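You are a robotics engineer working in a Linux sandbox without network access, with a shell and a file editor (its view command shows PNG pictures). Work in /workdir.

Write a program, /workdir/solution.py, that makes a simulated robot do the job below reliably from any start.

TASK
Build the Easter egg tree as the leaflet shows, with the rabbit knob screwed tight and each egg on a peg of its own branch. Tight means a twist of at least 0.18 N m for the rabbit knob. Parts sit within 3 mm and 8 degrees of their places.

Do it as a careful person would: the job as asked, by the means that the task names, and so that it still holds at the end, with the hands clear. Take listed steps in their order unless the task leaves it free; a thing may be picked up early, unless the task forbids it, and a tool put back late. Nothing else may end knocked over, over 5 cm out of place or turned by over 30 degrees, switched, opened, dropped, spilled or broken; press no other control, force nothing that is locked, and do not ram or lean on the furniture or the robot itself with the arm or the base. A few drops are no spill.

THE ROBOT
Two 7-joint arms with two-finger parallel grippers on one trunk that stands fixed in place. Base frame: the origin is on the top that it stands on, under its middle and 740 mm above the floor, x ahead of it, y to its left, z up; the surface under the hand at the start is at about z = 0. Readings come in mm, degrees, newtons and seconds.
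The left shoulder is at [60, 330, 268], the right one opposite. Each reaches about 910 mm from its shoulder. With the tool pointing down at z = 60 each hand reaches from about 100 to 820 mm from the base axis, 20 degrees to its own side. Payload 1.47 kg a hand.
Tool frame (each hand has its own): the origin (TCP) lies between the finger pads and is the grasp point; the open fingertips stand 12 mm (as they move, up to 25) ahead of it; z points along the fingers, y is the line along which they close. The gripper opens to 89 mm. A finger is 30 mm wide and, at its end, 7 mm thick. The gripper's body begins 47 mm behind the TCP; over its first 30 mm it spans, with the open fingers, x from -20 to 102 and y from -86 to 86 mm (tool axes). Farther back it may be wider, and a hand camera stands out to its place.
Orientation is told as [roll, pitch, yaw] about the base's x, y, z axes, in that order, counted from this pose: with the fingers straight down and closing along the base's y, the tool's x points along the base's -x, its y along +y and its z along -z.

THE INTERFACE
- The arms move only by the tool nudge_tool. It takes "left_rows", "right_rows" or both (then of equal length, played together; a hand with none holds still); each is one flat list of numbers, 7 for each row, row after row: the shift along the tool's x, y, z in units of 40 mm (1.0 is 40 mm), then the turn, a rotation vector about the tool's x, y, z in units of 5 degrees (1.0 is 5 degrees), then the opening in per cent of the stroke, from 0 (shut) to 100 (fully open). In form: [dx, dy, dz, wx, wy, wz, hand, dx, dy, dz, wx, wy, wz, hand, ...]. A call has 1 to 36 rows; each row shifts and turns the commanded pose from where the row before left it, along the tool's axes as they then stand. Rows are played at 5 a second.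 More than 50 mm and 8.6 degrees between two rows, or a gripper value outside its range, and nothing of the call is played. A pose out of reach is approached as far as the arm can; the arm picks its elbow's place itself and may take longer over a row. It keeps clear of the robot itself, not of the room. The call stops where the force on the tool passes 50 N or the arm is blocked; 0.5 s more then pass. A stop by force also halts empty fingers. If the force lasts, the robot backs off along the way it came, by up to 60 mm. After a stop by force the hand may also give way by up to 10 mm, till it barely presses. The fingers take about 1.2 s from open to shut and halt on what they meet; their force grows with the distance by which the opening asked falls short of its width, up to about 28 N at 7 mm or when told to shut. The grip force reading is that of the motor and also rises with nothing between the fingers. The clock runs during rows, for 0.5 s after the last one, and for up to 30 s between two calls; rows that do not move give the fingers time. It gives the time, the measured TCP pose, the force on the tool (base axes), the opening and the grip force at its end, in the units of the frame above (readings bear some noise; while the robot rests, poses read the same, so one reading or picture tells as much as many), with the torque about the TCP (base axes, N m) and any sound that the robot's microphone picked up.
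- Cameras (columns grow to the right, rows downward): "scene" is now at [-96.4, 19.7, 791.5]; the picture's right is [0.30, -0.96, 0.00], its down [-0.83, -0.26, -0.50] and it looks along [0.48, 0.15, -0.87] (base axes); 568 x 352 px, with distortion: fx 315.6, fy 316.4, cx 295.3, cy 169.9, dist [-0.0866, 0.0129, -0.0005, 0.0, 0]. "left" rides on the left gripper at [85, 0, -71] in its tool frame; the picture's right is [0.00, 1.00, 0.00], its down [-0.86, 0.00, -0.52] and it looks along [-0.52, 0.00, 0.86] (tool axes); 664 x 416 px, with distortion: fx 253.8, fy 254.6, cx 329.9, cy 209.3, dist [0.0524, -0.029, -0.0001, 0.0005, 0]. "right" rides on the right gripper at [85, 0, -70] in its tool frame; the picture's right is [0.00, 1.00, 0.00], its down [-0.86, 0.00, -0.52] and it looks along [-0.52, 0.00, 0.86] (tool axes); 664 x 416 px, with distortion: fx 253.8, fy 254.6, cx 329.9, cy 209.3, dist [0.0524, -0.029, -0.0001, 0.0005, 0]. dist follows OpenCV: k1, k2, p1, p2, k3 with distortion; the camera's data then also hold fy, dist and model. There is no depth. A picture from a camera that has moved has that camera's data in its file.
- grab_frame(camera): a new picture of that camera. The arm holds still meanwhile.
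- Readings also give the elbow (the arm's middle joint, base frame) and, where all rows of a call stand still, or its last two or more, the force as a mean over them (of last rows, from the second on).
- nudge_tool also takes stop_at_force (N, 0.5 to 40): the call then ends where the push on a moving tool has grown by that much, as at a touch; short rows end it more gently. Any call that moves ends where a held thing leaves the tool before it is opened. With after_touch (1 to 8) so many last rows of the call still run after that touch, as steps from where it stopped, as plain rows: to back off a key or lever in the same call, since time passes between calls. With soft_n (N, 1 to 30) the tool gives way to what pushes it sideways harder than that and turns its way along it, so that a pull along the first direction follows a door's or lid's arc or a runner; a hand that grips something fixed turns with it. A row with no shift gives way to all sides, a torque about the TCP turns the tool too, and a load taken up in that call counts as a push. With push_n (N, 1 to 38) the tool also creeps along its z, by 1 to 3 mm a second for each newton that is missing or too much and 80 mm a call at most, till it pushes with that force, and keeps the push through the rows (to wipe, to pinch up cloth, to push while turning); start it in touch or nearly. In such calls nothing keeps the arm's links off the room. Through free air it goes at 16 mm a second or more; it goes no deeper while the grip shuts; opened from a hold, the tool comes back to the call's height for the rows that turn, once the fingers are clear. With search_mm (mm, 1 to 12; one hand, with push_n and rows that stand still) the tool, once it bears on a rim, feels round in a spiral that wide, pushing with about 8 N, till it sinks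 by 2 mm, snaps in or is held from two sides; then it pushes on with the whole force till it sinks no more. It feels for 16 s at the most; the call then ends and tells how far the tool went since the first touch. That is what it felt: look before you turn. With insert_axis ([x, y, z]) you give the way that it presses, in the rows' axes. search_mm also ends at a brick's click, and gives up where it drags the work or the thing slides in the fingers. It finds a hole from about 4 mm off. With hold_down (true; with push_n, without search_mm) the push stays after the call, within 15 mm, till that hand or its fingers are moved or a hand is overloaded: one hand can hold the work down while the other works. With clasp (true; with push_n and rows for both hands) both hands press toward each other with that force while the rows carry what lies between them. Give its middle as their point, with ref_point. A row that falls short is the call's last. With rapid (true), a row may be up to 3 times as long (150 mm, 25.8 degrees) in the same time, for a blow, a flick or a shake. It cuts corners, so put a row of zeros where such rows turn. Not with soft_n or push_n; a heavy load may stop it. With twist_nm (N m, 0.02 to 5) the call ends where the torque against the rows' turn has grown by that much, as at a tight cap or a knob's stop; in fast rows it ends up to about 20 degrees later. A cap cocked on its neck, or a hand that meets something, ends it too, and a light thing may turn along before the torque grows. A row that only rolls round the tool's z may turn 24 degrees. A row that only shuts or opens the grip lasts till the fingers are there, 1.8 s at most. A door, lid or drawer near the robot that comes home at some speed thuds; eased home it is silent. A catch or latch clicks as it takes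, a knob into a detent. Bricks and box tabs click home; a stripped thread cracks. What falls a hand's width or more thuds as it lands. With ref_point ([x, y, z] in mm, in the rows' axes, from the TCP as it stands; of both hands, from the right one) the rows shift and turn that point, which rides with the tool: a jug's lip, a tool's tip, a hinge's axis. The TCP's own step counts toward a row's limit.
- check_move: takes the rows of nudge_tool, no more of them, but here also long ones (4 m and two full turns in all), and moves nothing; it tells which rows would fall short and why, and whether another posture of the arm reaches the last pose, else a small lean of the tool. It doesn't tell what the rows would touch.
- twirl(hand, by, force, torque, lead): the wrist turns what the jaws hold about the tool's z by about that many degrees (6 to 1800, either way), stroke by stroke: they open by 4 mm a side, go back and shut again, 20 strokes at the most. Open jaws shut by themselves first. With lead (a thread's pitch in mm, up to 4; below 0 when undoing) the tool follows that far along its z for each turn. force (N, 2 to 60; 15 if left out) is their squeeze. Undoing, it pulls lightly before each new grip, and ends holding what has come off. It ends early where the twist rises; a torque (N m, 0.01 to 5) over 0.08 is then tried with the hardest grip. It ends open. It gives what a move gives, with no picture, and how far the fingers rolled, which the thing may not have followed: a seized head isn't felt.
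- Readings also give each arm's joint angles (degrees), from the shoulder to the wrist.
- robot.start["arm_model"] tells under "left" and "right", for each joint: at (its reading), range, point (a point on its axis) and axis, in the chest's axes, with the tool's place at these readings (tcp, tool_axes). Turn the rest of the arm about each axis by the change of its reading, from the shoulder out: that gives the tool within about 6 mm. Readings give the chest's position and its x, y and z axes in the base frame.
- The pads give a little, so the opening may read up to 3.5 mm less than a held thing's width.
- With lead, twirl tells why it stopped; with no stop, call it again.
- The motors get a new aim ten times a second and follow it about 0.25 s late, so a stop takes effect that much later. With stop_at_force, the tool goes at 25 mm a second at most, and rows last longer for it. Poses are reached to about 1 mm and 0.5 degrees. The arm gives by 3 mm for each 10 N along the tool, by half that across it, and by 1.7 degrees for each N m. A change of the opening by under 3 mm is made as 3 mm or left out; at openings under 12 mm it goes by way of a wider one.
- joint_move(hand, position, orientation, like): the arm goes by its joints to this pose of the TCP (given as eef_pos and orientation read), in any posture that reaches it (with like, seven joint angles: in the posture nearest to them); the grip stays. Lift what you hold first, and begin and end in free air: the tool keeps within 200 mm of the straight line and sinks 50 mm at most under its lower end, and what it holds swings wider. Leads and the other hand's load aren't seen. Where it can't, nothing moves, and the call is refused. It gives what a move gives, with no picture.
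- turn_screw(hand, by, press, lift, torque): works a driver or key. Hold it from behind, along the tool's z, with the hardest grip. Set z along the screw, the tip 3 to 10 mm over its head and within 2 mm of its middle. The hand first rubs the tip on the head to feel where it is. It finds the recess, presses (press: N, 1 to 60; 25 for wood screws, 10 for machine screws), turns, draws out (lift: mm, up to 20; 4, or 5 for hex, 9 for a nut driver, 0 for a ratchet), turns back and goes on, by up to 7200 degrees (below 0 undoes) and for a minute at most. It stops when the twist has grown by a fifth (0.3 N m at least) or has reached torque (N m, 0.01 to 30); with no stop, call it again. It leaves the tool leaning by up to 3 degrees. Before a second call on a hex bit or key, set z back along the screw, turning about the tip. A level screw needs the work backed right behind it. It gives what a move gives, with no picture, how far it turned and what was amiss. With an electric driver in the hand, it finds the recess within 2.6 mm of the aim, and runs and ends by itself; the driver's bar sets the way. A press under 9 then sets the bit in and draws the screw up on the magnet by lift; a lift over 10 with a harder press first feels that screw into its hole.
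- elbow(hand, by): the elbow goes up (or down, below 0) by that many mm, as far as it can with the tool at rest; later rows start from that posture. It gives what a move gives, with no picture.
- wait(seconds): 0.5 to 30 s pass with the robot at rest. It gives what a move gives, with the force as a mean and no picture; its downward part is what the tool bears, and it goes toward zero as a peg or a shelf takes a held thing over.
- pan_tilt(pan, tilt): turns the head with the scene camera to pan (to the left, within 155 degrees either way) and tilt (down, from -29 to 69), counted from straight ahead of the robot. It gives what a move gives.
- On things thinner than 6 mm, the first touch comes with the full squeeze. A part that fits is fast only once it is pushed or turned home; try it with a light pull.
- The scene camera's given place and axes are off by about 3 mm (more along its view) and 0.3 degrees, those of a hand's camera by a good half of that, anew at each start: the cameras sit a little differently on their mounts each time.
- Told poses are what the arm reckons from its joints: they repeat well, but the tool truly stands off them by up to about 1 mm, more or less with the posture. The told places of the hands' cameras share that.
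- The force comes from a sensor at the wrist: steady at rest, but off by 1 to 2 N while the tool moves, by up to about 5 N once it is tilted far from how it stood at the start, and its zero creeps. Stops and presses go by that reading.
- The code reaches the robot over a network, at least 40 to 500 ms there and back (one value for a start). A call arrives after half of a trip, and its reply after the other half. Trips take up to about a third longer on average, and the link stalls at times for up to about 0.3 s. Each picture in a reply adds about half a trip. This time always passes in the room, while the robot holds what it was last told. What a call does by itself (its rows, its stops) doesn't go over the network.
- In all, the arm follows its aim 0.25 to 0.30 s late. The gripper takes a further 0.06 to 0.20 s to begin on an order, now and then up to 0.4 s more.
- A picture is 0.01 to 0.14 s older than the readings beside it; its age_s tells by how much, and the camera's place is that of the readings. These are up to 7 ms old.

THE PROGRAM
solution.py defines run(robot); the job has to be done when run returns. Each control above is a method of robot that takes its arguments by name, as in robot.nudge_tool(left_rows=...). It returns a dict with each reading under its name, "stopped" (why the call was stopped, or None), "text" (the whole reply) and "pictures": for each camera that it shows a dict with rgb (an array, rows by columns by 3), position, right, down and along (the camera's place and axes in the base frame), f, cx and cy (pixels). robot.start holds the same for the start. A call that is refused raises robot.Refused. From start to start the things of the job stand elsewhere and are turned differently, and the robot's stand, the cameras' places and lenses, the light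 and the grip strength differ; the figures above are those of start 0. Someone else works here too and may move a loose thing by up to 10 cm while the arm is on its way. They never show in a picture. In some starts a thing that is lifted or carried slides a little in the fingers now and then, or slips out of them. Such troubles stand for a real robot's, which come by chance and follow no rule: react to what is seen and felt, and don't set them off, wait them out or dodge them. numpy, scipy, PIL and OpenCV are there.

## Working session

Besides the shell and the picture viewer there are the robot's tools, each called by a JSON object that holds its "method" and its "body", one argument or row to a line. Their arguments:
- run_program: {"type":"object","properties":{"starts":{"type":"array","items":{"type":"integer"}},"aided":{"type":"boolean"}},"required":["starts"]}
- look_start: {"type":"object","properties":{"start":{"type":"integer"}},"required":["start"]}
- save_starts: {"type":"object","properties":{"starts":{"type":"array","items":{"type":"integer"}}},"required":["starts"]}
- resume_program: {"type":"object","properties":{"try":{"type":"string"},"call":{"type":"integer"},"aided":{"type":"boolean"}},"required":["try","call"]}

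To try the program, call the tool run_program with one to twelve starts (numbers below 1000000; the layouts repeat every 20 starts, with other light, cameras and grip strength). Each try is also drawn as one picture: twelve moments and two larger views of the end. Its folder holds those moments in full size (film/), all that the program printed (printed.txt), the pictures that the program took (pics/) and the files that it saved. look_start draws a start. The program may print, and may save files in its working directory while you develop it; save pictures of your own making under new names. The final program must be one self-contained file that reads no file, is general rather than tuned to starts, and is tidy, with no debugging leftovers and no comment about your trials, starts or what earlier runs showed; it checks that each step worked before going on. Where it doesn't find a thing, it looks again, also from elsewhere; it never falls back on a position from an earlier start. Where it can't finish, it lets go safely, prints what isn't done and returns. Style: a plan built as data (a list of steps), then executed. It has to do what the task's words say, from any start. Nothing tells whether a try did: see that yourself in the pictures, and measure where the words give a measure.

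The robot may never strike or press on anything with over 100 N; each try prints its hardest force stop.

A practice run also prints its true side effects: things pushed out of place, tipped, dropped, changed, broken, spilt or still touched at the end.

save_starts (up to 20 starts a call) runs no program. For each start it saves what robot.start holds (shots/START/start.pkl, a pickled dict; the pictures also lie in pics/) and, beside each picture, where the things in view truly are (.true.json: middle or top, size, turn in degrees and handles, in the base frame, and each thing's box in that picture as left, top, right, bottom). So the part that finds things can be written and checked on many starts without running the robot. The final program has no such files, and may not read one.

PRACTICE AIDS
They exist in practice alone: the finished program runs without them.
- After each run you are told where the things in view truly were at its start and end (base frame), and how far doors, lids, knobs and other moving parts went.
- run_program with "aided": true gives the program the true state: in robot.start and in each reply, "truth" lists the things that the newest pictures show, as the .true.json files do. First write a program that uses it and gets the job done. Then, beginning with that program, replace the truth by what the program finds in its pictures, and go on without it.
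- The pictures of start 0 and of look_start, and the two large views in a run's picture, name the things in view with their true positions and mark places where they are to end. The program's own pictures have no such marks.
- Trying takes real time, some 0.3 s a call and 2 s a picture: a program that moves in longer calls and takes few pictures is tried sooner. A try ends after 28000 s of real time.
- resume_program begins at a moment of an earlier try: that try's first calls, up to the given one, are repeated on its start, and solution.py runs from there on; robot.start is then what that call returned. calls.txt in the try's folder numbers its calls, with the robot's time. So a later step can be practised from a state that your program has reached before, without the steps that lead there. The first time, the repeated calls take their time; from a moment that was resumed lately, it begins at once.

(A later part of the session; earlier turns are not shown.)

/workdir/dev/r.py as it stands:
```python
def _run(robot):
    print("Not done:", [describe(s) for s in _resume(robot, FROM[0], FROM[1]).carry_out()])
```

```bash
cd /workdir/dev; ls -la; wc -l p[0-9]*.py; cat build.sh res.sh pl.sh lg.sh
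```

```text
total 156016
drwxr-xr-x 3 agent agent      4096 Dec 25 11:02 .
drwxr-xr-x 7 agent agent      4096 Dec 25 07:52 ..
-rw-r--r-- 1 agent agent      1550 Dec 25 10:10 _r.py
-rw-r--r-- 1 agent agent      1683 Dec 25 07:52 base.py
-rw-r--r-- 1 agent agent       165 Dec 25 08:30 build.sh
-rw-r--r-- 1 agent agent      8790 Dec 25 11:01 debug.py
-rw-r--r-- 1 agent agent      3260 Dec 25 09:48 det3.txt
-rw-r--r-- 1 agent agent      3335 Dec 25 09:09 det_new.txt
-rw-r--r-- 1 agent agent      3362 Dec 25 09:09 det_old.txt
-rw-r--r-- 1 agent agent       409 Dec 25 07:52 e1.py
-rw-r--r-- 1 agent agent      1511 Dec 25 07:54 e2.py
-rw-r--r-- 1 agent agent      1693 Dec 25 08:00 e3.py
-rw-r--r-- 1 agent agent      1099 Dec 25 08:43 e4.py
-rw-r--r-- 1 agent agent      1161 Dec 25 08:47 e5.py
-rw-r--r-- 1 agent agent      1414 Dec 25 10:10 e6.py
-rw-r--r-- 1 agent agent       692 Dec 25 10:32 e7.py
-rw-r--r-- 1 agent agent      1325 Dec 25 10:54 e8.py
-rw-r--r-- 1 agent agent 159298546 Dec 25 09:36 eggs.pkl
-rw-r--r-- 1 agent agent        67 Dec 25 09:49 lg.sh
-rw-r--r-- 1 agent agent     92059 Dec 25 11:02 lib.py
-rw-r--r-- 1 agent agent       404 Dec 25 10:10 m.py
-rw-r--r-- 1 agent agent      1763 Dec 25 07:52 mo.py
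drwxr-xr-x 2 agent agent      4096 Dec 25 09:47 old1
-rw-r--r-- 1 agent agent       565 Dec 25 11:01 p0_head.py
-rw-r--r-- 1 agent agent      3596 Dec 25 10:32 p1_geom.py
-rw-r--r-- 1 agent agent      5097 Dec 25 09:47 p2_parts.py
-rw-r--r-- 1 agent agent     13624 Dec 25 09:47 p3_view.py
-rw-r--r-- 1 agent agent      3469 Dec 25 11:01 p4_hand.py
-rw-r--r-- 1 agent agent      7896 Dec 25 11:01 p5_arm.py
-rw-r--r-- 1 agent agent     11549 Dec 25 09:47 p6_find.py
-rw-r--r-- 1 agent agent      6320 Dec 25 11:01 p7_robot.py
-rw-r--r-- 1 agent agent     17159 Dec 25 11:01 p8_plan.py
-rw-r--r-- 1 agent agent     10172 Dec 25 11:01 p90_cell.py
-rw-r--r-- 1 agent agent     12612 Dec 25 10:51 p91_job.py
-rw-r--r-- 1 agent agent       330 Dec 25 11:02 pl.sh
-rw-r--r-- 1 agent agent      1947 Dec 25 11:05 plan_a.txt
-rw-r--r-- 1 agent agent      1937 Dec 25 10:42 plan_all.txt
-rw-r--r-- 1 agent agent      1872 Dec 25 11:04 plan_b.txt
-rw-r--r-- 1 agent agent       109 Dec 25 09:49 r.py
-rw-r--r-- 1 agent agent        90 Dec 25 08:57 res.sh
-rw-r--r-- 1 agent agent       760 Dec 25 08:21 t_arm.py
-rw-r--r-- 1 agent agent       796 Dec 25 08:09 t_cal.py
-rw-r--r-- 1 agent agent      2088 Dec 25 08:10 t_cal2.py
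-rw-r--r-- 1 agent agent      2226 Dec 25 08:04 t_col.py
-rw-r--r-- 1 agent agent      1142 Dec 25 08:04 t_col2.py
-rw-r--r-- 1 agent agent      1457 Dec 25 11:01 t_det.py
-rw-r--r-- 1 agent agent      1431 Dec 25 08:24 t_det2.py
-rw-r--r-- 1 agent agent      2606 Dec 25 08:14 t_dim.py
-rw-r--r-- 1 agent agent      1037 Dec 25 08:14 t_dim2.py
-rw-r--r-- 1 agent agent      1283 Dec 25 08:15 t_dim3.py
-rw-r--r-- 1 agent agent      1344 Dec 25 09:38 t_egg.py
-rw-r--r-- 1 agent agent       754 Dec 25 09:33 t_egg2.py
-rw-r--r-- 1 agent agent       684 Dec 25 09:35 t_egg3.py
-rw-r--r-- 1 agent agent      1199 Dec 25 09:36 t_egg4.py
-rw-r--r-- 1 agent agent      2477 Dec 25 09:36 t_egg5.py
-rw-r--r-- 1 agent agent      1256 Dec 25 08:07 t_fing.py
-rw-r--r-- 1 agent agent      1811 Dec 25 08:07 t_fing2.py
-rw-r--r-- 1 agent agent      1568 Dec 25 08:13 t_fit.py
-rw-r--r-- 1 agent agent       904 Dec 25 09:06 t_k.py
-rw-r--r-- 1 agent agent       589 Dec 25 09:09 t_k2.py
-rw-r--r-- 1 agent agent      2332 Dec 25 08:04 t_kin.py
-rw-r--r-- 1 agent agent      1048 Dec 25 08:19 t_leaf.py
-rw-r--r-- 1 agent agent       805 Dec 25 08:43 t_load.py
-rw-r--r-- 1 agent agent       853 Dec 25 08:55 t_load2.py
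-rw-r--r-- 1 agent agent       686 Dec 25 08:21 t_map.py
-rw-r--r-- 1 agent agent      2886 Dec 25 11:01 t_plan.py
-rw-r--r-- 1 agent agent       526 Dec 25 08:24 t_pole.py
-rw-r--r-- 1 agent agent       422 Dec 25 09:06 t_show.py
-rw-r--r-- 1 agent agent       667 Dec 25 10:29 t_st.py
-rw-r--r-- 1 agent agent      1571 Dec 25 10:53 t_why.py
-rw-r--r-- 1 agent agent      1995 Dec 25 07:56 tools.py
-rw-r--r-- 1 agent agent      1210 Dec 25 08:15 vt.py
   18 p0_head.py
  115 p1_geom.py
  104 p2_parts.py
  265 p3_view.py
   62 p4_hand.py
  148 p5_arm.py
  211 p6_find.py
  141 p7_robot.py
  312 p8_plan.py
  216 p90_cell.py
  277 p91_job.py
 1869 total
cd /workdir/dev; cat p[0-9]*.py > lib.py
if [ "$1" = final ]; then cp lib.py ../solution.py; elif [ "$1" = debug ]; then cat lib.py debug.py $2 > ../solution.py; fi
cd /workdir/dev; (echo "FROM = ('$1', $2)"; cat r.py $3) > _r.py; sh build.sh debug _r.py
cd /workdir/dev; sh build.sh; export OMP_NUM_THREADS=1 OPENBLAS_NUM_THREADS=1
timeout 560 python3 t_plan.py 0 1 2 3 4 5 6 7 8 9 > plan_a.txt 2>&1 &
timeout 560 python3 t_plan.py 10 11 12 13 14 15 16 17 18 19 > plan_b.txt 2>&1; wait
cat plan_a.txt plan_b.txt | sed 's/rabbit //; s/ aside=60//; s/J3=-\?0 //; s/\.\]/]/g; s/\. / /g'
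grep -v "^  \|STATE" /workdir/runs/$1*/log.txt | cut -c1-${2:-230}
```

```bash
cd /workdir/dev; cat p0_head.py p1_geom.py p2_parts.py
```

```text
"""Builds the Easter egg tree: threads the branches and beads on the post, screws the
rabbit knob on and sets the eggs on their pegs.

Lengths are in mm, angles in degrees, forces in N. A pose is a 4 x 4 matrix in the base
frame. A part's own frame lies in the middle of its underside, with z up.
"""
import copy
import functools
import itertools
import math
from collections import Counter, namedtuple

import cv2
import numpy as np
from scipy.ndimage import gaussian_filter1d
from scipy.spatial.distance import cdist
from scipy.spatial.transform import Rotation

# ---------------------------------------------------------------- geometry

X, Y, Z = np.eye(3)
DOWN = np.diag([-1.0, 1.0, -1.0])


def pose(position=(0, 0, 0), axes=None):
    T = np.eye(4)
    T[:3, 3] = position
    if axes is not None:
        T[:3, :3] = axes
    return T


def turn(vector):
    """The rotation matrix of a rotation vector in degrees."""
    return Rotation.from_rotvec(np.asarray(vector, float), degrees=True).as_matrix()


def nearest_rotation(matrix):
    u, _, vt = np.linalg.svd(np.asarray(matrix, float))
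    return u @ vt


def turn_between(a, b):
    """The rotation vector, in base axes, that takes the axes of pose a to those of pose b."""
    return Rotation.from_matrix(b[:3, :3] @ a[:3, :3].T).as_rotvec(degrees=True)


def separation(a, b):
    """How far apart two poses are, a degree counting as a millimetre."""
    return float(np.linalg.norm(np.r_[a[:3, 3] - b[:3, 3], turn_between(a, b)]))


def shifted(T, by):
    return pose(T[:3, 3] + by, T[:3, :3])


def inverse(T):
    return pose(-T[:3, :3].T @ T[:3, 3], T[:3, :3].T)


def apply(T, points):
    return np.asarray(points, float) @ T[:3, :3].T + T[:3, 3]


def unit(v):
    return v / np.maximum(np.linalg.norm(v, axis=-1, keepdims=True), 1e-9)


def angle(a, b):
    return math.degrees(math.acos(np.clip(unit(a) @ unit(b), -1, 1)))


def heading(v):
    return math.degrees(math.atan2(v[1], v[0]))


def wrapped(degrees):
    return (degrees + 180) % 360 - 180


def spun(degrees, position=(0, 0, 0)):
    return pose(position, turn((0, 0, degrees)))


def flat_distance(a, b):
    return float(np.linalg.norm(a[:2, 3] - b[:2, 3]))


def lathe(profile, at=(0, 0)):
    """Points on a body of revolution, from (radius, height) pairs."""
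    a = np.linspace(0, 2 * math.pi, 48, endpoint=False)
    return np.concatenate([np.c_[at[0] + r * np.cos(a), at[1] + r * np.sin(a), np.full(48, z)]
                           for r, z in profile])


def slab(half_x, half_y, heights, corner=0.0):
    """Points on the rims of a rectangular slab with rounded corners."""
    a = np.radians(np.linspace(0, 90, 5))
    quarter = np.r_[np.c_[half_x - corner + corner * np.cos(a), half_y - corner + corner * np.sin(a)],
                    [(x, half_y) for x in np.arange(0, half_x - corner, 12)],
                    [(half_x, y) for y in np.arange(0, half_y - corner, 12)]]
    rim = np.concatenate([quarter * s for s in ((1, 1), (-1, 1), (-1, -1), (1, -1))])
    return np.concatenate([np.c_[rim, np.full(len(rim), z)] for z in heights])


def box(low, high):
    """A box as (pose of its middle, half sizes)."""
    low, high = np.asarray(low, float), np.asarray(high, float)
    return pose((low + high) / 2), np.abs(high - low) / 2


def moved_boxes(T, boxes):
    return [(T @ middle, half) for middle, half in boxes]


def moved_balls(T, balls):
    return np.c_[apply(T, balls[:, :3]), balls[:, 3]]


def corners(boxes):
    signs = np.array(list(itertools.product((-1, 1), repeat=3)))
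    return np.array([apply(middle, signs * half) for middle, half in boxes])


def box_gaps(points, boxes):
    """The distance of each point from each box, below 0 inside it; the boxes make the first axis."""
    frames = np.array([middle for middle, _ in boxes], np.float32)
    halves = np.array([half for _, half in boxes], np.float32)[:, None]
    beyond = np.abs((points.reshape(-1, 3).astype(np.float32) - frames[:, None, :3, 3]) @ frames[:, :3, :3]) - halves
    gaps = np.linalg.norm(np.maximum(beyond, 0), axis=-1) + np.minimum(beyond.max(-1), 0)
    return gaps.reshape(len(boxes), *points.shape[:-1])


# ---------------------------------------------------------------- the parts

# A convex piece of a part, whose outline can be looked for. Pieces with a tone are
# searched from afar by their colour, which reaches `depth` inward from the outline;
# sharp ones are then measured by their edges. The outline counts only `above` a height.
# A painted piece is a light ring round the part, of which only the near side shows.
Piece = namedtuple("Piece", "points tone sharp depth above painted", defaults=(None, True, 6.0, -1.0, False))
# Boxes and balls (x, y, z, radius) both fill the part; spins are the turns that leave it the same.
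Shape = namedtuple("Shape", "family tone width middle height spins pieces boxes balls")

BRANCH_THICKNESS, PEG_TOP, BEAD_HEIGHT = 14.0, 25.0, 34.0
PLATE_TOP, COLLAR_TOP, POST_TOP, STUD_TOP = 25.0, 40.0, 197.0, 209.0
BRANCH_LENGTHS = {"longest branch": 260.0, "long branch": 218.0, "short branch": 170.0,
                  "shortest branch": 130.0}
EGG_COLOURS = ("pink", "blue", "yellow", "purple")
EGG_PROFILE = [(11.0, 0), (13.9, 3), (16.3, 7), (18.2, 12), (19.1, 17), (19.2, 22), (18.45, 27), (17.1, 32),
               (15.0, 37), (12.2, 42), (8.7, 46), (4.55, 48.7), (0.0, 50)]
EGG_STRIPES = [(19.2, 17.2), (18.8, 25.25)]
KNOB_PROFILE = [(12.7, 0), (15.9, 4), (15.9, 21), (11.0, 30)]
ALL_ROUND = range(0, 360, 15)


def peg_reach(kind):
    return BRANCH_LENGTHS[kind] / 2 - 15.0


def peg_piece(x):
    return Piece(lathe([(2.9, BRANCH_THICKNESS), (2.9, PEG_TOP - 1.2), (1.9, PEG_TOP - 0.2)], (x, 0)))


def branch_shape(kind):
    half, reach = BRANCH_LENGTHS[kind] / 2, peg_reach(kind)
    pieces = [Piece(slab(half, 14, (0, BRANCH_THICKNESS), 6), "green", False, 12),
              Piece(slab(half - 0.2, 13.9, (BRANCH_THICKNESS,), 6)), Piece(slab(7.45, 7.45, (BRANCH_THICKNESS,))),
              peg_piece(reach), peg_piece(-reach)]
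    balls = [(x, y, 7, 8) for x in np.linspace(7 - half, half - 7, int(half / 5)) for y in (-6.5, 6.5)]
    balls += [(x, 0, PEG_TOP - 4, 4.5) for x in (-reach, reach)]
    return Shape("branch", "green", 28.0, 7.0, PEG_TOP, (0, 180), pieces,
                 [box((-half, -14, 0), (half, 14, BRANCH_THICKNESS))], np.array(balls))


def egg_shape(colour):
    boxes = [box((-12, -12, 0), (12, 12, 47)), box((-16.5, -16.5, 7), (16.5, 16.5, 35))]
    pieces = [Piece(lathe(EGG_PROFILE), colour, True, 15, above=19),
              Piece(lathe([(18.6, 26.6)]), colour, False, 15, painted=True),
              *(Piece(lathe([stripe]), painted=True) for stripe in EGG_STRIPES)]
    return Shape("egg", colour, 38.0, 22.0, 50.0, ALL_ROUND, pieces, boxes,
                 np.array([(0, 0, 19.5, 19.5), (0, 0, 35, 15)]))


def bead_shape():
    pieces = [Piece(lathe([(16.1, 0), (17, 0.9), (17, BEAD_HEIGHT - 0.9)]), "wood", True, 5),
              Piece(lathe([(11.15, BEAD_HEIGHT)]))]
    balls = [(x, y, z, 10) for x in (-5.5, 5.5) for y in (-5.5, 5.5) for z in (7, 17, 27)]
    return Shape("bead", "wood", 33.0, 17.0, BEAD_HEIGHT, ALL_ROUND, pieces,
                 [box((-15, -15, 0), (15, 15, BEAD_HEIGHT))], np.array(balls))


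def knob_shape():
    return Shape("knob", "white", 32.0, 14.0, 59.0, ALL_ROUND, [Piece(lathe(KNOB_PROFILE), "white", True, 12)],
                 [box((-14, -14, 0), (14, 14, 30)), box((-10, -10, 30), (10, 10, 59))],
                 np.array([(0, 0, 14, 17), (0, 0, 36, 11), (0, 0, 48, 13)]))


def foot_shape():
    post = np.r_[slab(6.9, 6.9, np.arange(COLLAR_TOP, POST_TOP - 6, 12)), slab(6.9, 6.9, (POST_TOP - 3,)),
                 slab(4, 4, (POST_TOP,))]
    pieces = [Piece(slab(95, 65, (0, PLATE_TOP), 1), "white", False, 30), Piece(slab(94.7, 64.7, (PLATE_TOP,), 1)),
              Piece(post), Piece(lathe([(2.8, POST_TOP), (2.8, STUD_TOP - 1), (2, STUD_TOP)]))]
    balls = [(x, y, 12, 14) for x in np.linspace(-84, 84, 11) for y in np.linspace(-54, 54, 8)]
    balls += [(0, 0, 22, 19)] + [(0, 0, z, 9) for z in np.linspace(44, POST_TOP - 6, 19)] + [(0, 0, STUD_TOP - 4, 4)]
    boxes = [box((-95, -65, 0), (95, 65, PLATE_TOP)), box((-18, -18, PLATE_TOP), (18, 18, COLLAR_TOP)),
             box((-7, -7, COLLAR_TOP), (7, 7, POST_TOP - 2))]
    return Shape("foot", "white", 130.0, 12.0, STUD_TOP, (0, 180), pieces, boxes, np.array(balls))


SHAPES = {**{kind: branch_shape(kind) for kind in BRANCH_LENGTHS},
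          **{colour + " egg": egg_shape(colour) for colour in EGG_COLOURS},
          "bead": bead_shape(), "rabbit knob": knob_shape(), "foot": foot_shape()}


class Thing:
    """One part, with its pose; `distance` is how far off the camera was that measured it."""

    def __init__(self, kind, where, distance=0.0):
        self.kind, self.shape, self.pose, self.distance = kind, SHAPES[kind], where, distance

    @property
    def middle(self):
        return apply(self.pose, (0, 0, self.shape.middle))

    @property
    def upright(self):
        return self.pose[2, 2] > 0.9

    @property
    def boxes(self):
        return moved_boxes(self.pose, self.shape.boxes)

    @property
    def balls(self):
        return moved_balls(self.pose, self.shape.balls)
```

```bash
cd /workdir/dev; cat p3_view.py p4_hand.py p5_arm.py
```

```text
# ---------------------------------------------------------------- pictures

# Colours as (log red/green, log blue/green), counted from the table's colour.
TONES = {"table": (0.0, 0.0), "white": (-0.165, 0.09), "wood": (0.0, -0.16), "green": (-0.37, -0.17),
         "pink": (0.27, 0.29), "blue": (-0.56, 0.39), "yellow": (-0.05, -0.78), "purple": (0.06, 0.59)}


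class View:
    """A picture with its camera's pose, and the boxes that may hide things in it."""

    def __init__(self, picture, correction=np.eye(4), table_tone=None):
        self.told = pose(picture["position"], nearest_rotation([picture[k] for k in ("right", "down", "along")]).T)
        self.camera = self.told @ correction
        self.focal = np.array([picture["f"], picture.get("fy", picture["f"])], float)
        self.centre = np.array([picture["cx"], picture["cy"]], float)
        self.lens = np.array(picture.get("dist", np.zeros(5)), float)
        self.rgb = np.asarray(picture["rgb"], np.float32)
        self.smooth = cv2.GaussianBlur(self.rgb, (0, 0), 0.6)
        logs = np.log(cv2.GaussianBlur(self.rgb, (0, 0), 0.9) + 4)
        self.chroma = logs[..., [0, 2]] - logs[..., [1]]
        self.light = logs[..., 1]
        self.size = np.array(self.rgb.shape[1::-1])
        self.table_tone = table_tone
        self.screens = []
        self.tool = None
        self.maps = {}

    @property
    def eye(self):
        return self.camera[:3, 3]

    def seen_from(self, frame):
        """The same view, with all poses counted from that frame."""
        other = copy.copy(self)
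        other.camera = inverse(frame) @ self.camera
        other.screens = moved_boxes(inverse(frame), self.screens)
        return other

    def local(self, points):
        return (np.asarray(points, float) - self.eye) @ self.camera[:3, :3]

    def pixels_per_mm(self, point):
        return self.focal[0] / np.linalg.norm(point - self.eye)

    def project(self, points):
        c = self.local(points)
        x, y = np.moveaxis(c[..., :2] / np.maximum(c[..., 2:], 1e-3), -1, 0)
        k1, k2, p1, p2, k3 = self.lens
        r2 = np.minimum(x * x + y * y, 3.0)
        gain = 1 + r2 * (k1 + r2 * (k2 + r2 * k3))
        bent = np.stack([x * gain + 2 * p1 * x * y + p2 * (r2 + 2 * x * x),
                         y * gain + p1 * (r2 + 2 * y * y) + 2 * p2 * x * y], -1)
        return bent * self.focal + self.centre

    def rays(self, pixels):
        plain = ((np.asarray(pixels, float) - self.centre) / self.focal).reshape(-1, 1, 2)
        straight = cv2.undistortPoints(plain, np.eye(3), self.lens).reshape(-1, 2)
        return unit(np.c_[straight, np.ones(len(straight))] @ self.camera[:3, :3].T)

    def on_level(self, pixels, height):
        """Where the rays through these pixels meet a level plane."""
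        rays = self.rays(pixels)
        return self.eye + rays * (height - self.eye[2]) / np.minimum(rays[:, 2:], -1e-3)

    def shows(self, points, boxes=(), margin=3):
        """Which of the points lie in the picture with no box before them."""
        pixels = self.project(points)
        clear = ((pixels >= margin) & (pixels <= self.size - 1 - margin)).all(1) & (self.local(points)[:, 2] > 15)
        boxes = [*self.screens, *boxes]
        if boxes and clear.any():
            clear[clear] = ~crosses(points[clear], self.eye, boxes)
        return clear

    def tone(self, name):
        """How surely each pixel has that colour, from 0 to 1."""
        if not self.maps:
            self.maps.update(classify(self.chroma - self.table_tone, self.light))
        return self.maps[name]

    def sample(self, image, pixels, mode=cv2.INTER_LINEAR):
        pixels = pixels.astype(np.float32)
        grid = pixels if pixels.ndim == 3 else pixels[None]
        values = cv2.remap(image, grid[..., 0], grid[..., 1], mode, borderMode=cv2.BORDER_REPLICATE)
        return values if pixels.ndim == 3 else values[0]


def local_cast(chroma, light):
    """How far shade or sheen shifts the table's colour round each pixel."""
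    browner = -unit(np.array(TONES["white"]))
    along, across = chroma @ browner, chroma @ (browner[::-1] * (1, -1))
    table = (along > -0.08) & (along < 0.13) & (np.abs(across) < 0.07) & (light > 3.2)
    stack = np.dstack([chroma * table[..., None], table]).astype(np.float32)
    stack = cv2.GaussianBlur(stack, (0, 0), 12) + 0.2 * cv2.blur(stack, (121, 121))
    return stack[..., :2] / (stack[..., 2:] + 0.03)


def classify(chroma, light):
    """Soft maps of the colours. Each colour may be paler or deeper than its entry in TONES."""
    white = np.array(TONES["white"], np.float32)
    offset = (chroma - local_cast(chroma, light) - white).astype(np.float32)
    misses = {}
    for name, tone in TONES.items():
        axis = np.array(tone, np.float32) - white
        if name == "white":
            misses[name] = np.linalg.norm(offset + 0.1 * white, axis=-1)
            continue
        share = np.clip(offset @ axis / (axis @ axis), *{"table": (0.8, 1.3), "wood": (0.75, 1.7)}.get(name, (0.65, 1.8)))
        misses[name] = np.linalg.norm(offset - share[..., None] * axis, axis=-1)
    least = np.min(list(misses.values()), axis=0)
    odds = {name: np.exp((least - miss) / 0.012) for name, miss in misses.items()}
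    scale = np.clip((light - 2.9) / 0.4, 0, 1) / sum(odds.values())
    return {name: (value * scale).astype(np.float32) for name, value in odds.items()}


def crosses(points, eye, boxes):
    """Whether the line from each point to the eye runs through any of the boxes."""
    frames = np.array([middle for middle, _ in boxes])
    halves = np.array([half for _, half in boxes])[:, None]
    start = (points - frames[:, None, :3, 3]) @ frames[:, :3, :3]
    way = (eye - frames[:, None, :3, 3]) @ frames[:, :3, :3] - start
    way = np.where(np.abs(way) < 1e-6, 1e-6, way)
    a, b = (-halves - start) / way, (halves - start) / way
    enter = np.maximum(np.minimum(a, b).max(-1), 0)
    leave = np.minimum(np.maximum(a, b).min(-1), 1)
    return ((leave - enter) * np.linalg.norm(way, axis=-1) > 0.5).any(0)


# ---------------------------------------------------------------- fitting a shape to its edges

Match = namedtuple("Match", "points pixels normals weights reach")
# `support` is the share of the `count` visible outline points that lie on an edge.
Fit = namedtuple("Fit", "pose support count")


def outline(view, points):
    """Points some three pixels apart on the outline of a convex piece, with its outward normals."""
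    local = view.local(points)
    ahead = local[:, 2] > 15
    if ahead.sum() < 3:
        return np.zeros((0, 3)), np.zeros((0, 2))
    points, local = points[ahead], local[ahead]
    hull = cv2.convexHull((1000 * local[:, :2] / local[:, 2:]).astype(np.float32), returnPoints=False).ravel()
    hull = np.r_[hull, hull[0]]
    run = np.r_[0, np.cumsum(np.linalg.norm(np.diff(unit(local[hull]), axis=0), axis=1))]
    marks = np.arange(0.5, max(8, run[-1] * view.focal[0] / 3), 1.0)
    marks *= run[-1] / (marks[-1] + 0.5)
    side = np.clip(np.searchsorted(run, marks) - 1, 0, len(hull) - 2)
    a, b = points[hull[side]], points[hull[side + 1]]
    on_line = a + (b - a) * ((marks - run[side]) / np.maximum(run[side + 1] - run[side], 1e-9))[:, None]
    along = unit(view.project(on_line + 0.01 * (b - a)) - view.project(on_line))
    return on_line, np.c_[along[:, 1], -along[:, 0]]


def colour_edges(view, pixels, normals, image, reach, inward):
    """Along each normal, the place where the colour ends."""
    steps = np.arange(-min(reach, inward), reach + 0.1, 0.5)
    profile = view.sample(image, pixels[:, None] + steps[:, None] * normals[:, None]) - 0.5
    total = np.cumsum(profile, axis=1)
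    best = total.argmax(1)
    inside = total.max(1) - np.minimum(total.min(1, where=np.arange(len(steps)) <= best[:, None], initial=0), 0)
    outside = total.max(1) - total[:, -1]
    return steps[best] + 0.25, np.clip(np.maximum(np.minimum(inside, 2 * outside + 0.3), 0.3 * outside / len(steps)), 0, 1)


def sharp_edges(view, pixels, normals, reach, stripe=0.0):
    """Along each normal, the nearest strong change of colour, or the middle of a light stripe of that width."""
    span = max(1, round(2 * stripe))
    steps = np.arange(-reach - (span + 1) / 2, reach + (span + 1) / 2 + 0.1, 0.5)
    line = pixels[:, None] + steps[:, None] * normals[:, None]
    across = (normals[:, ::-1] * (1, -1))[:, None]
    profile = sum(view.sample(view.smooth, line + k * across, cv2.INTER_CUBIC) for k in (-1, 0, 1)) / 3
    if stripe:
        pale = gaussian_filter1d(profile.min(-1), span / 4, axis=1)
        slope = pale[:, span:-span] - (pale[:, 2 * span:] + pale[:, :-2 * span]) / 2
    else:
        slope = np.linalg.norm(profile[:, 2:] - profile[:, :-2], axis=-1)
    before, here, after = slope[:, :-2], slope[:, 1:-1], slope[:, 2:]
    places = steps[span + 1:-span - 1]
    merit = np.where((here >= before) & (here > after), here, 0) * np.exp(-0.5 * (places / reach) ** 2)
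    pick = np.arange(len(pixels)), merit.argmax(1)
    fine = 0.25 * (before[pick] - after[pick]) / np.minimum(before[pick] - 2 * here[pick] + after[pick], -1e-6)
    return places[pick[1]] + np.clip(fine, -0.25, 0.25), np.clip((merit[pick] - 3) / 12, 0, 1)


def visible_outline(view, T, piece, boxes):
    """The visible points of a piece's outline, their normals, and their share of the whole outline."""
    points, normals = outline(view, apply(T, piece.points))
    own, eye = apply(inverse(T), points), apply(inverse(T), view.eye)
    counts = (unit(own * (1, 1, 0)) * unit(eye - own)).sum(1) > 0.3 if piece.painted else own[:, 2] > piece.above
    shown = view.shows(points, boxes)
    keep = counts & shown
    return points[keep], normals[keep], shown.mean() if keep.any() else 0.0


def match_piece(view, T, piece, boxes, reach, by_colour):
    """The edges within `reach` mm of a piece's outline."""
    points, normals, share = visible_outline(view, T, piece, boxes)
    if not share:
        return None
    pixels, scale = view.project(points), view.pixels_per_mm(points.mean(0))
    if piece.painted and scale < 1:
        return None
    reach = float(np.clip(round(2 * reach * scale) / 2, 1.5, 25))
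    if by_colour:
        offsets, weights = colour_edges(view, pixels, normals, view.tone(piece.tone), reach, max(2, piece.depth * scale))
    else:
        offsets, weights = sharp_edges(view, pixels, normals, reach, 1.8 * scale * piece.painted)
    return Match(apply(inverse(T), points), pixels + offsets[:, None] * normals, normals, weights, reach)


def settle(view, T, start, matches, sigma, pivot):
    """Moves pose T onto the matched edges; sigma is how far it may stray from start (3 shifts, 3 turns)."""
    own, pixels, normals, weights = (np.concatenate([m[k] for m in matches]) for k in range(4))
    scale = np.concatenate([np.full(len(m.weights), max(0.35, m.reach / 4)) for m in matches])
    for _ in range(4):
        middle, points = apply(T, pivot), apply(T, own)
        local = view.local(points)
        pull = normals * view.focal / local[:, 2:]
        pull = np.c_[pull, -(pull * local[:, :2]).sum(1) / local[:, 2]] @ view.camera[:3, :3].T
        rows = np.c_[pull, np.radians(np.cross(points - middle, pull))] * sigma
        misses = ((pixels - view.project(points)) * normals).sum(1)
        trust = weights / (1 + (misses / scale) ** 2) / (2 * scale) ** 2
        strayed = np.r_[middle - apply(start, pivot), turn_between(start, T)] / np.maximum(sigma, 1e-3)
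        step = sigma * np.linalg.solve(rows.T @ (rows * trust[:, None]) + np.eye(6),
                                       rows.T @ (trust * misses) - strayed * (sigma > 0))
        T = pose(middle + step[:3], turn(step[3:])) @ pose(-middle) @ T
    return Fit(T, float(np.mean((weights > 0.15) & (np.abs(misses) < 0.9))), len(misses))


def fit(view, T, shape, sigma, other_boxes=(), reach=2.5):
    """The pose within about `reach` mm of T at which the shape's outlines lie on the edges in the view."""
    result = Fit(T, 0.0, 0)
    stages = [(r, True) for r in (20, 10, 4) if r <= reach] + [(2.5, False), (1.2, False), (0.6, False)]
    own_boxes = [] if shape.spins is ALL_ROUND else [(middle, half - 0.8) for middle, half in shape.boxes]
    for stage, by_colour in stages:
        boxes = [*other_boxes, *moved_boxes(result.pose, own_boxes)]
        matches = [match_piece(view, result.pose, piece, boxes, stage, by_colour)
                   for piece in shape.pieces if (piece.tone if by_colour else piece.sharp)]
        matches = [m for m in matches if m is not None]
        if matches:
            result = settle(view, result.pose, T, matches, np.asarray(sigma, float), (0, 0, shape.middle))
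    return result


def best_fit(fits):
    """The best of some fits, which are made one by one, the likeliest first; None if none is good."""
    best = None
    for found in fits:
        if found.count >= 25 and found.support > (best.support + 0.04 if best else 0.55):
            best = found
            if best.support > 0.8:
                break
    return best


def colour_match(view, T, shape, other_boxes=()):
    """How much of the shape's colour lies just inside its outline, how much more than outside, and the share in view."""
    points, normals, share = visible_outline(view, T, shape.pieces[0], other_boxes)
    if not share:
        return 0.0, 0.0, 0.0
    pixels, step = view.project(points), normals * (1.2 + 2.5 * view.pixels_per_mm(points.mean(0)))
    inside, outside = (float(view.sample(view.tone(shape.tone), pixels + k * step).mean()) for k in (-1, 1))
    return inside, inside - outside, share


# ---------------------------------------------------------------- the gripper

FULL_OPENING = 88.8
CAMERA_PLACE = (85.0, 0.0, -71.0)


def fingertip(opening):
    """How far the fingertips stand ahead of the TCP; they swing on 55 mm links."""
    return 12 + 55 * (math.sqrt(1 - (0.645 - (FULL_OPENING - opening) / 110) ** 2) - 0.764)


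def finger_boxes(opening, margin=0.0):
    """Fingers and their links, in the tool's frame."""
    half, tip = opening / 2, fingertip(opening)
    spans = [((-15, half, tip - 40), (15, half + 7, tip)), ((-12, half, tip - 42), (12, half + 12.5, tip - 8)),
             ((-13, min(half - 3, 14), -50), (13, half + 16, tip - 36 - 0.09 * opening)),
             ((-8, half, -62 - 0.25 * opening), (8, min(half + 50, 87), tip - 50 - 0.05 * opening))]
    boxes = [box(np.multiply(low, (1, side, 1)), np.multiply(high, (1, side, 1)))
             for low, high in spans for side in (-1, 1)]
    return [(middle, half_size + margin) for middle, half_size in boxes]


BODY_BOXES = [box((-21, -52, -62), (21, 52, -47)), box((-26, -52, -90), (26, 52, -62)),
              box((-38, -50, -190), (38, 50, -90)), box((-57, -16, -113), (-30, 16, -79))]
CAMERA_BOXES = [(pose((93, 0, -82), turn((0, -31, 0))), np.array([14.0, 15.0, 13.0])),
                (pose((60, 0, -104), turn((0, -31, 0))), np.array([30.0, 6.0, 6.0]))]
HAND_BALLS = np.array([(0, 0, -15, 75), (0, 0, -100, 75), (85, 0, -85, 50)])

# Straight edges of the fully open finger that stand out against the room, as the hand's camera sees them.
FINGER_EDGES = [((-13.74, 44.4, -12.0), (-13.74, 44.4, 9.0)), ((-12.0, 44.4, 10.53), (11.0, 44.4, 10.53)),
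                ((15.62, 52.02, 10.5), (15.62, 52.02, 5.0)), ((15.62, 46.7, 10.53), (15.62, 50.0, 10.53)),
                ((15.62, 52.75, -2.0), (15.62, 52.75, -20.0))]


def match_fingers(view, T, opening, reach):
    """The dark-to-light steps near the edges of the open fingers, with the tool at pose T."""
    points, normals = [], []
    for side, (a, b) in itertools.product((-1, 1), FINGER_EDGES):
        line = (np.linspace(a, b, 4 + int(math.dist(a, b) / 2)) + (0, (opening - FULL_OPENING) / 2, 0)) * (1, side, 1)
        ends = view.project(apply(T, [line[0], line[-1], (0, 47 * side, 2)]))
        normal = unit(ends[1] - ends[0])[::-1] * (1, -1)
        points.append(line)
        normals.append(np.tile(normal * np.sign(normal @ (ends[0] - ends[2])), (len(line), 1)))
    points, normals = np.concatenate(points), np.concatenate(normals)
    pixels = view.project(apply(T, points))
    if reach > 3:
        dark = np.median(view.sample(view.light, view.project(apply(T, [(x, y, 0) for x in (-6, 0, 6) for y in (-44, 44)]))))
        offsets, weights = colour_edges(view, pixels, normals, np.clip((dark + 0.75 - view.light) / 0.6, 0, 1), reach, 9)
    else:
        offsets, weights = sharp_edges(view, pixels, normals, reach)
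    return Match(points, pixels + offsets[:, None] * normals, normals, weights, reach)


def calibrate(view, tool, opening):
    """The step from the told pose of a hand's camera to its true one, found from the open fingers."""
    sigma = np.array([1.3, 1.3, 1.3, 0.12, 0.12, 0.12])
    found, pivot = Fit(tool, 0.0, 0), apply(inverse(tool), view.eye)
    for reach in (12, 8, 5, 2.5, 1.5, 1.5):
        found = settle(view, found.pose, tool, [match_fingers(view, found.pose, opening, reach)], sigma, pivot)
    return inverse(view.told) @ tool @ inverse(found.pose) @ view.camera


# ---------------------------------------------------------------- the arms' geometry

def tool_pose(position, facing, lean=0.0):
    """The tool with its camera toward the heading `facing`; a lean above 0 tips the hand toward the camera."""
    return pose(position, turn((0, 0, facing)) @ turn((0, lean, 0)) * (1, -1, -1))


def facing_of(T):
    return heading(T[:3, 1]) + 90


def lean_of(T):
    return math.degrees(math.atan2(-T[2, 0], -T[2, 2]))


class Chain:
    """The joints of one arm. The methods take many postures at once, as rows of angles."""

    def __init__(self, model, chest):
        self.points = apply(chest, model["point"])
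        self.axes = unit(np.array(model["axis"]) @ chest[:3, :3].T)
        self.rest = np.array(model["at"])
        self.rest_tool = chest @ pose(model["tcp"], nearest_rotation(model["tool_axes"]).T)
        self.low, self.high = np.array(model["range"]).T
        self.shoulder, self.sense = self.points[0], np.sign(self.axes[0, 2])
        self.twists = np.zeros((7, 4, 4))
        self.twists[:, :3, :3] = np.cross(np.eye(3), self.axes[:, None])
        self.twists[:, :3, 3] = np.cross(self.points, self.axes)

    def forward(self, joints):
        """The tool's pose, and a point on each joint's axis with its direction."""
        a = np.radians(joints - self.rest).T[..., None, None]
        twists = self.twists[:, None]
        steps = np.eye(4) + np.sin(a) * twists + (1 - np.cos(a)) * (twists @ twists)
        links = np.stack(list(itertools.accumulate(steps, np.matmul)), 1)
        points = (links[..., :3, :3] @ self.points[..., None])[..., 0] + links[..., :3, 3]
        return links[:, -1] @ self.rest_tool, points, (links[..., :3, :3] @ self.axes[..., None])[..., 0]

    def toward(self, joints, targets, rounds):
        """The postures that reach the targets by the least turning of joints, and whether they do."""
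        for _ in range(rounds):
            tool, points, axes = self.forward(joints)
            jacobian = np.concatenate([np.cross(axes, tool[:, None, :3, 3] - points) / 1000, axes], -1)
            swing = Rotation.from_matrix(targets[:, :3, :3] @ tool[:, :3, :3].swapaxes(1, 2)).as_rotvec()
            miss = np.c_[(targets[:, :3, 3] - tool[:, :3, 3]) / 1000, swing]
            pull = np.linalg.solve(jacobian.swapaxes(1, 2) @ jacobian + 1e-5 * np.eye(6), miss[..., None])
            step = np.degrees(jacobian @ pull)[..., 0]
            joints = joints + step * np.minimum(1, 25 / (np.abs(step).max(1, keepdims=True) + 1e-9))
        return joints, np.abs(step).max(1) < 1.5

    def plain(self, targets, swivel=0.0):
        """The postures at the targets with the elbow up, or swung aside by `swivel`."""
        seeds = []
        for T in targets:
            azimuth = self.polar(shifted(T, -200 * T[:3, 2]))[1]
            roll = wrapped(facing_of(T) - azimuth)
            seeds.append([self.sense * azimuth - swivel, 0, swivel, 120, 0, 60, -self.sense * roll])
        return self.toward(np.array(seeds), np.array(targets), 14)

    def follow(self, joints, path):
        """The postures that the arm passes on a path, or None if it cannot keep to it."""
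        postures = [np.asarray(joints, float)]
        for T in path:
            joints, reached = self.toward(postures[-1][None], T[None], 2)
            if not reached[0] or self.slack(joints)[0] < 0 or np.abs(joints[0] - postures[-1]).max() > 22:
                return None
            postures.append(joints[0])
        return np.array(postures)

    def slack(self, joints):
        """How many degrees are left before a joint comes near its stop or the arm near full stretch."""
        return np.minimum(np.minimum(joints - self.low, self.high - joints).min(-1) - 5, joints[..., 3] - 32)

    def polar(self, T):
        """A tool pose as distance and azimuth from the shoulder, height, facing from that azimuth, and lean."""
        offset = T[:2, 3] - self.shoulder[:2]
        return np.array([np.linalg.norm(offset), heading(offset), T[2, 3], wrapped(facing_of(T) - heading(offset)),
                         lean_of(T)])

    def from_polar(self, distance, azimuth, height, roll, lean):
        position = apply(spun(azimuth, (*self.shoulder[:2], 0)), (distance, 0, height))
        return tool_pose(position, azimuth + roll, lean)

    def path(self, waypoints, stride=36.0):
        """Poses through the waypoints, a stride apart at most, that swing round the shoulder."""
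        poses = []
        for a, b in itertools.pairwise(waypoints):
            start, end = self.polar(a), self.polar(b)
            change = end - start
            if abs(change[3]) > 330:
                change[3] = wrapped(change[3])
            length = math.hypot(change[0], change[2], math.radians(change[1]) * max(start[0], end[0]))
            count = math.ceil(max(length, 4.6 * math.hypot(change[1] + change[3], change[4])) / stride)
            poses += [self.from_polar(*(start + change * k / count)) for k in range(1, count)] + [b]
        return poses

    def balls(self, joints):
        """Balls that cover the links from the upper arm to the wrist."""
        _, points, _ = self.forward(joints)
        spans = [(0, 2, 0.5, 72), (0, 2, 0.8, 72), (2, 3, 0.5, 92), (3, 4, 0.25, 72), (3, 4, 0.5, 64), (3, 4, 0.75, 60),
                 (4, 5, 0, 62)]
        balls = [np.c_[points[:, a] + share * (points[:, b] - points[:, a]), np.full(len(points), radius)]
                 for a, b, share, radius in spans]
        tool = self.forward(joints)[0]
        balls += [np.c_[tool[:, :3, 3] - back * tool[:, :3, 2], np.full(len(points), 46)] for back in (190, 245)]
        return np.stack(balls, 1)

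    def column_balls(self):
        """Balls that cover the arm's foot and column, with the room that the robot keeps round them."""
        return np.array([(*self.shoulder[:2], z, 67) for z in np.linspace(10, self.shoulder[2], 9)])

    def resting_balls(self, joints):
        """Balls that cover the shoulder's housing and the links, with the room that the robot keeps round them."""
        axis = self.forward(joints[None])[2][0, 1] * self.sense
        housing = [(*(self.shoulder + out * axis + up * Z), 68) for out, up in ((35, 0), (70, 0), (60, 60), (25, 90))]
        return np.r_[housing, self.balls(joints[None])[0] + (0, 0, 0, 20)]


def hand_boxes(opening):
    return [*finger_boxes(opening), *BODY_BOXES, *CAMERA_BOXES]


class Obstacles:
    """What a hand has to keep clear of: balls, large boxes and the table."""

    def __init__(self, balls, boxes):
        self.balls, self.boxes = np.concatenate(balls), boxes

    def gaps(self, tools, boxes):
        """For each box riding on the tool, its least distance from anything over these poses."""
        tools, points = np.array(tools), corners(boxes)
        local = (self.balls[:, :3] - tools[:, None, :3, 3]) @ tools[:, :3, :3]
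        radii = np.broadcast_to(self.balls[:, 3], local.shape[:2])
        outside = np.maximum(points.min((0, 1)) - local, local - points.max((0, 1))).max(-1)
        near = outside - radii < 30
        gaps = (box_gaps(local[near], boxes) - radii[near]).min(1, initial=30)
        points = points[:, None] @ tools[:, :3, :3].swapaxes(1, 2) + tools[:, None, :3, 3]
        return np.minimum(gaps, np.minimum(box_gaps(points, self.boxes).min(0), points[..., 2] + 1).min((1, 2)))

    def arm_gap(self, chain, postures):
        """For each posture, the least distance of the arm's links from anything but its own base."""
        links = chain.balls(postures)
        others = self.balls[np.linalg.norm(self.balls[:, :2] - chain.shoulder[:2], axis=1) > 60]
        apart = cdist(links[..., :3].reshape(-1, 3), others[:, :3]) - others[:, 3]
        gaps = np.minimum(apart.min(1).reshape(links.shape[:2]), box_gaps(links[..., :3], self.boxes).min(0))
        return (np.minimum(gaps, links[..., 2]) - links[..., 3]).min(1)
```

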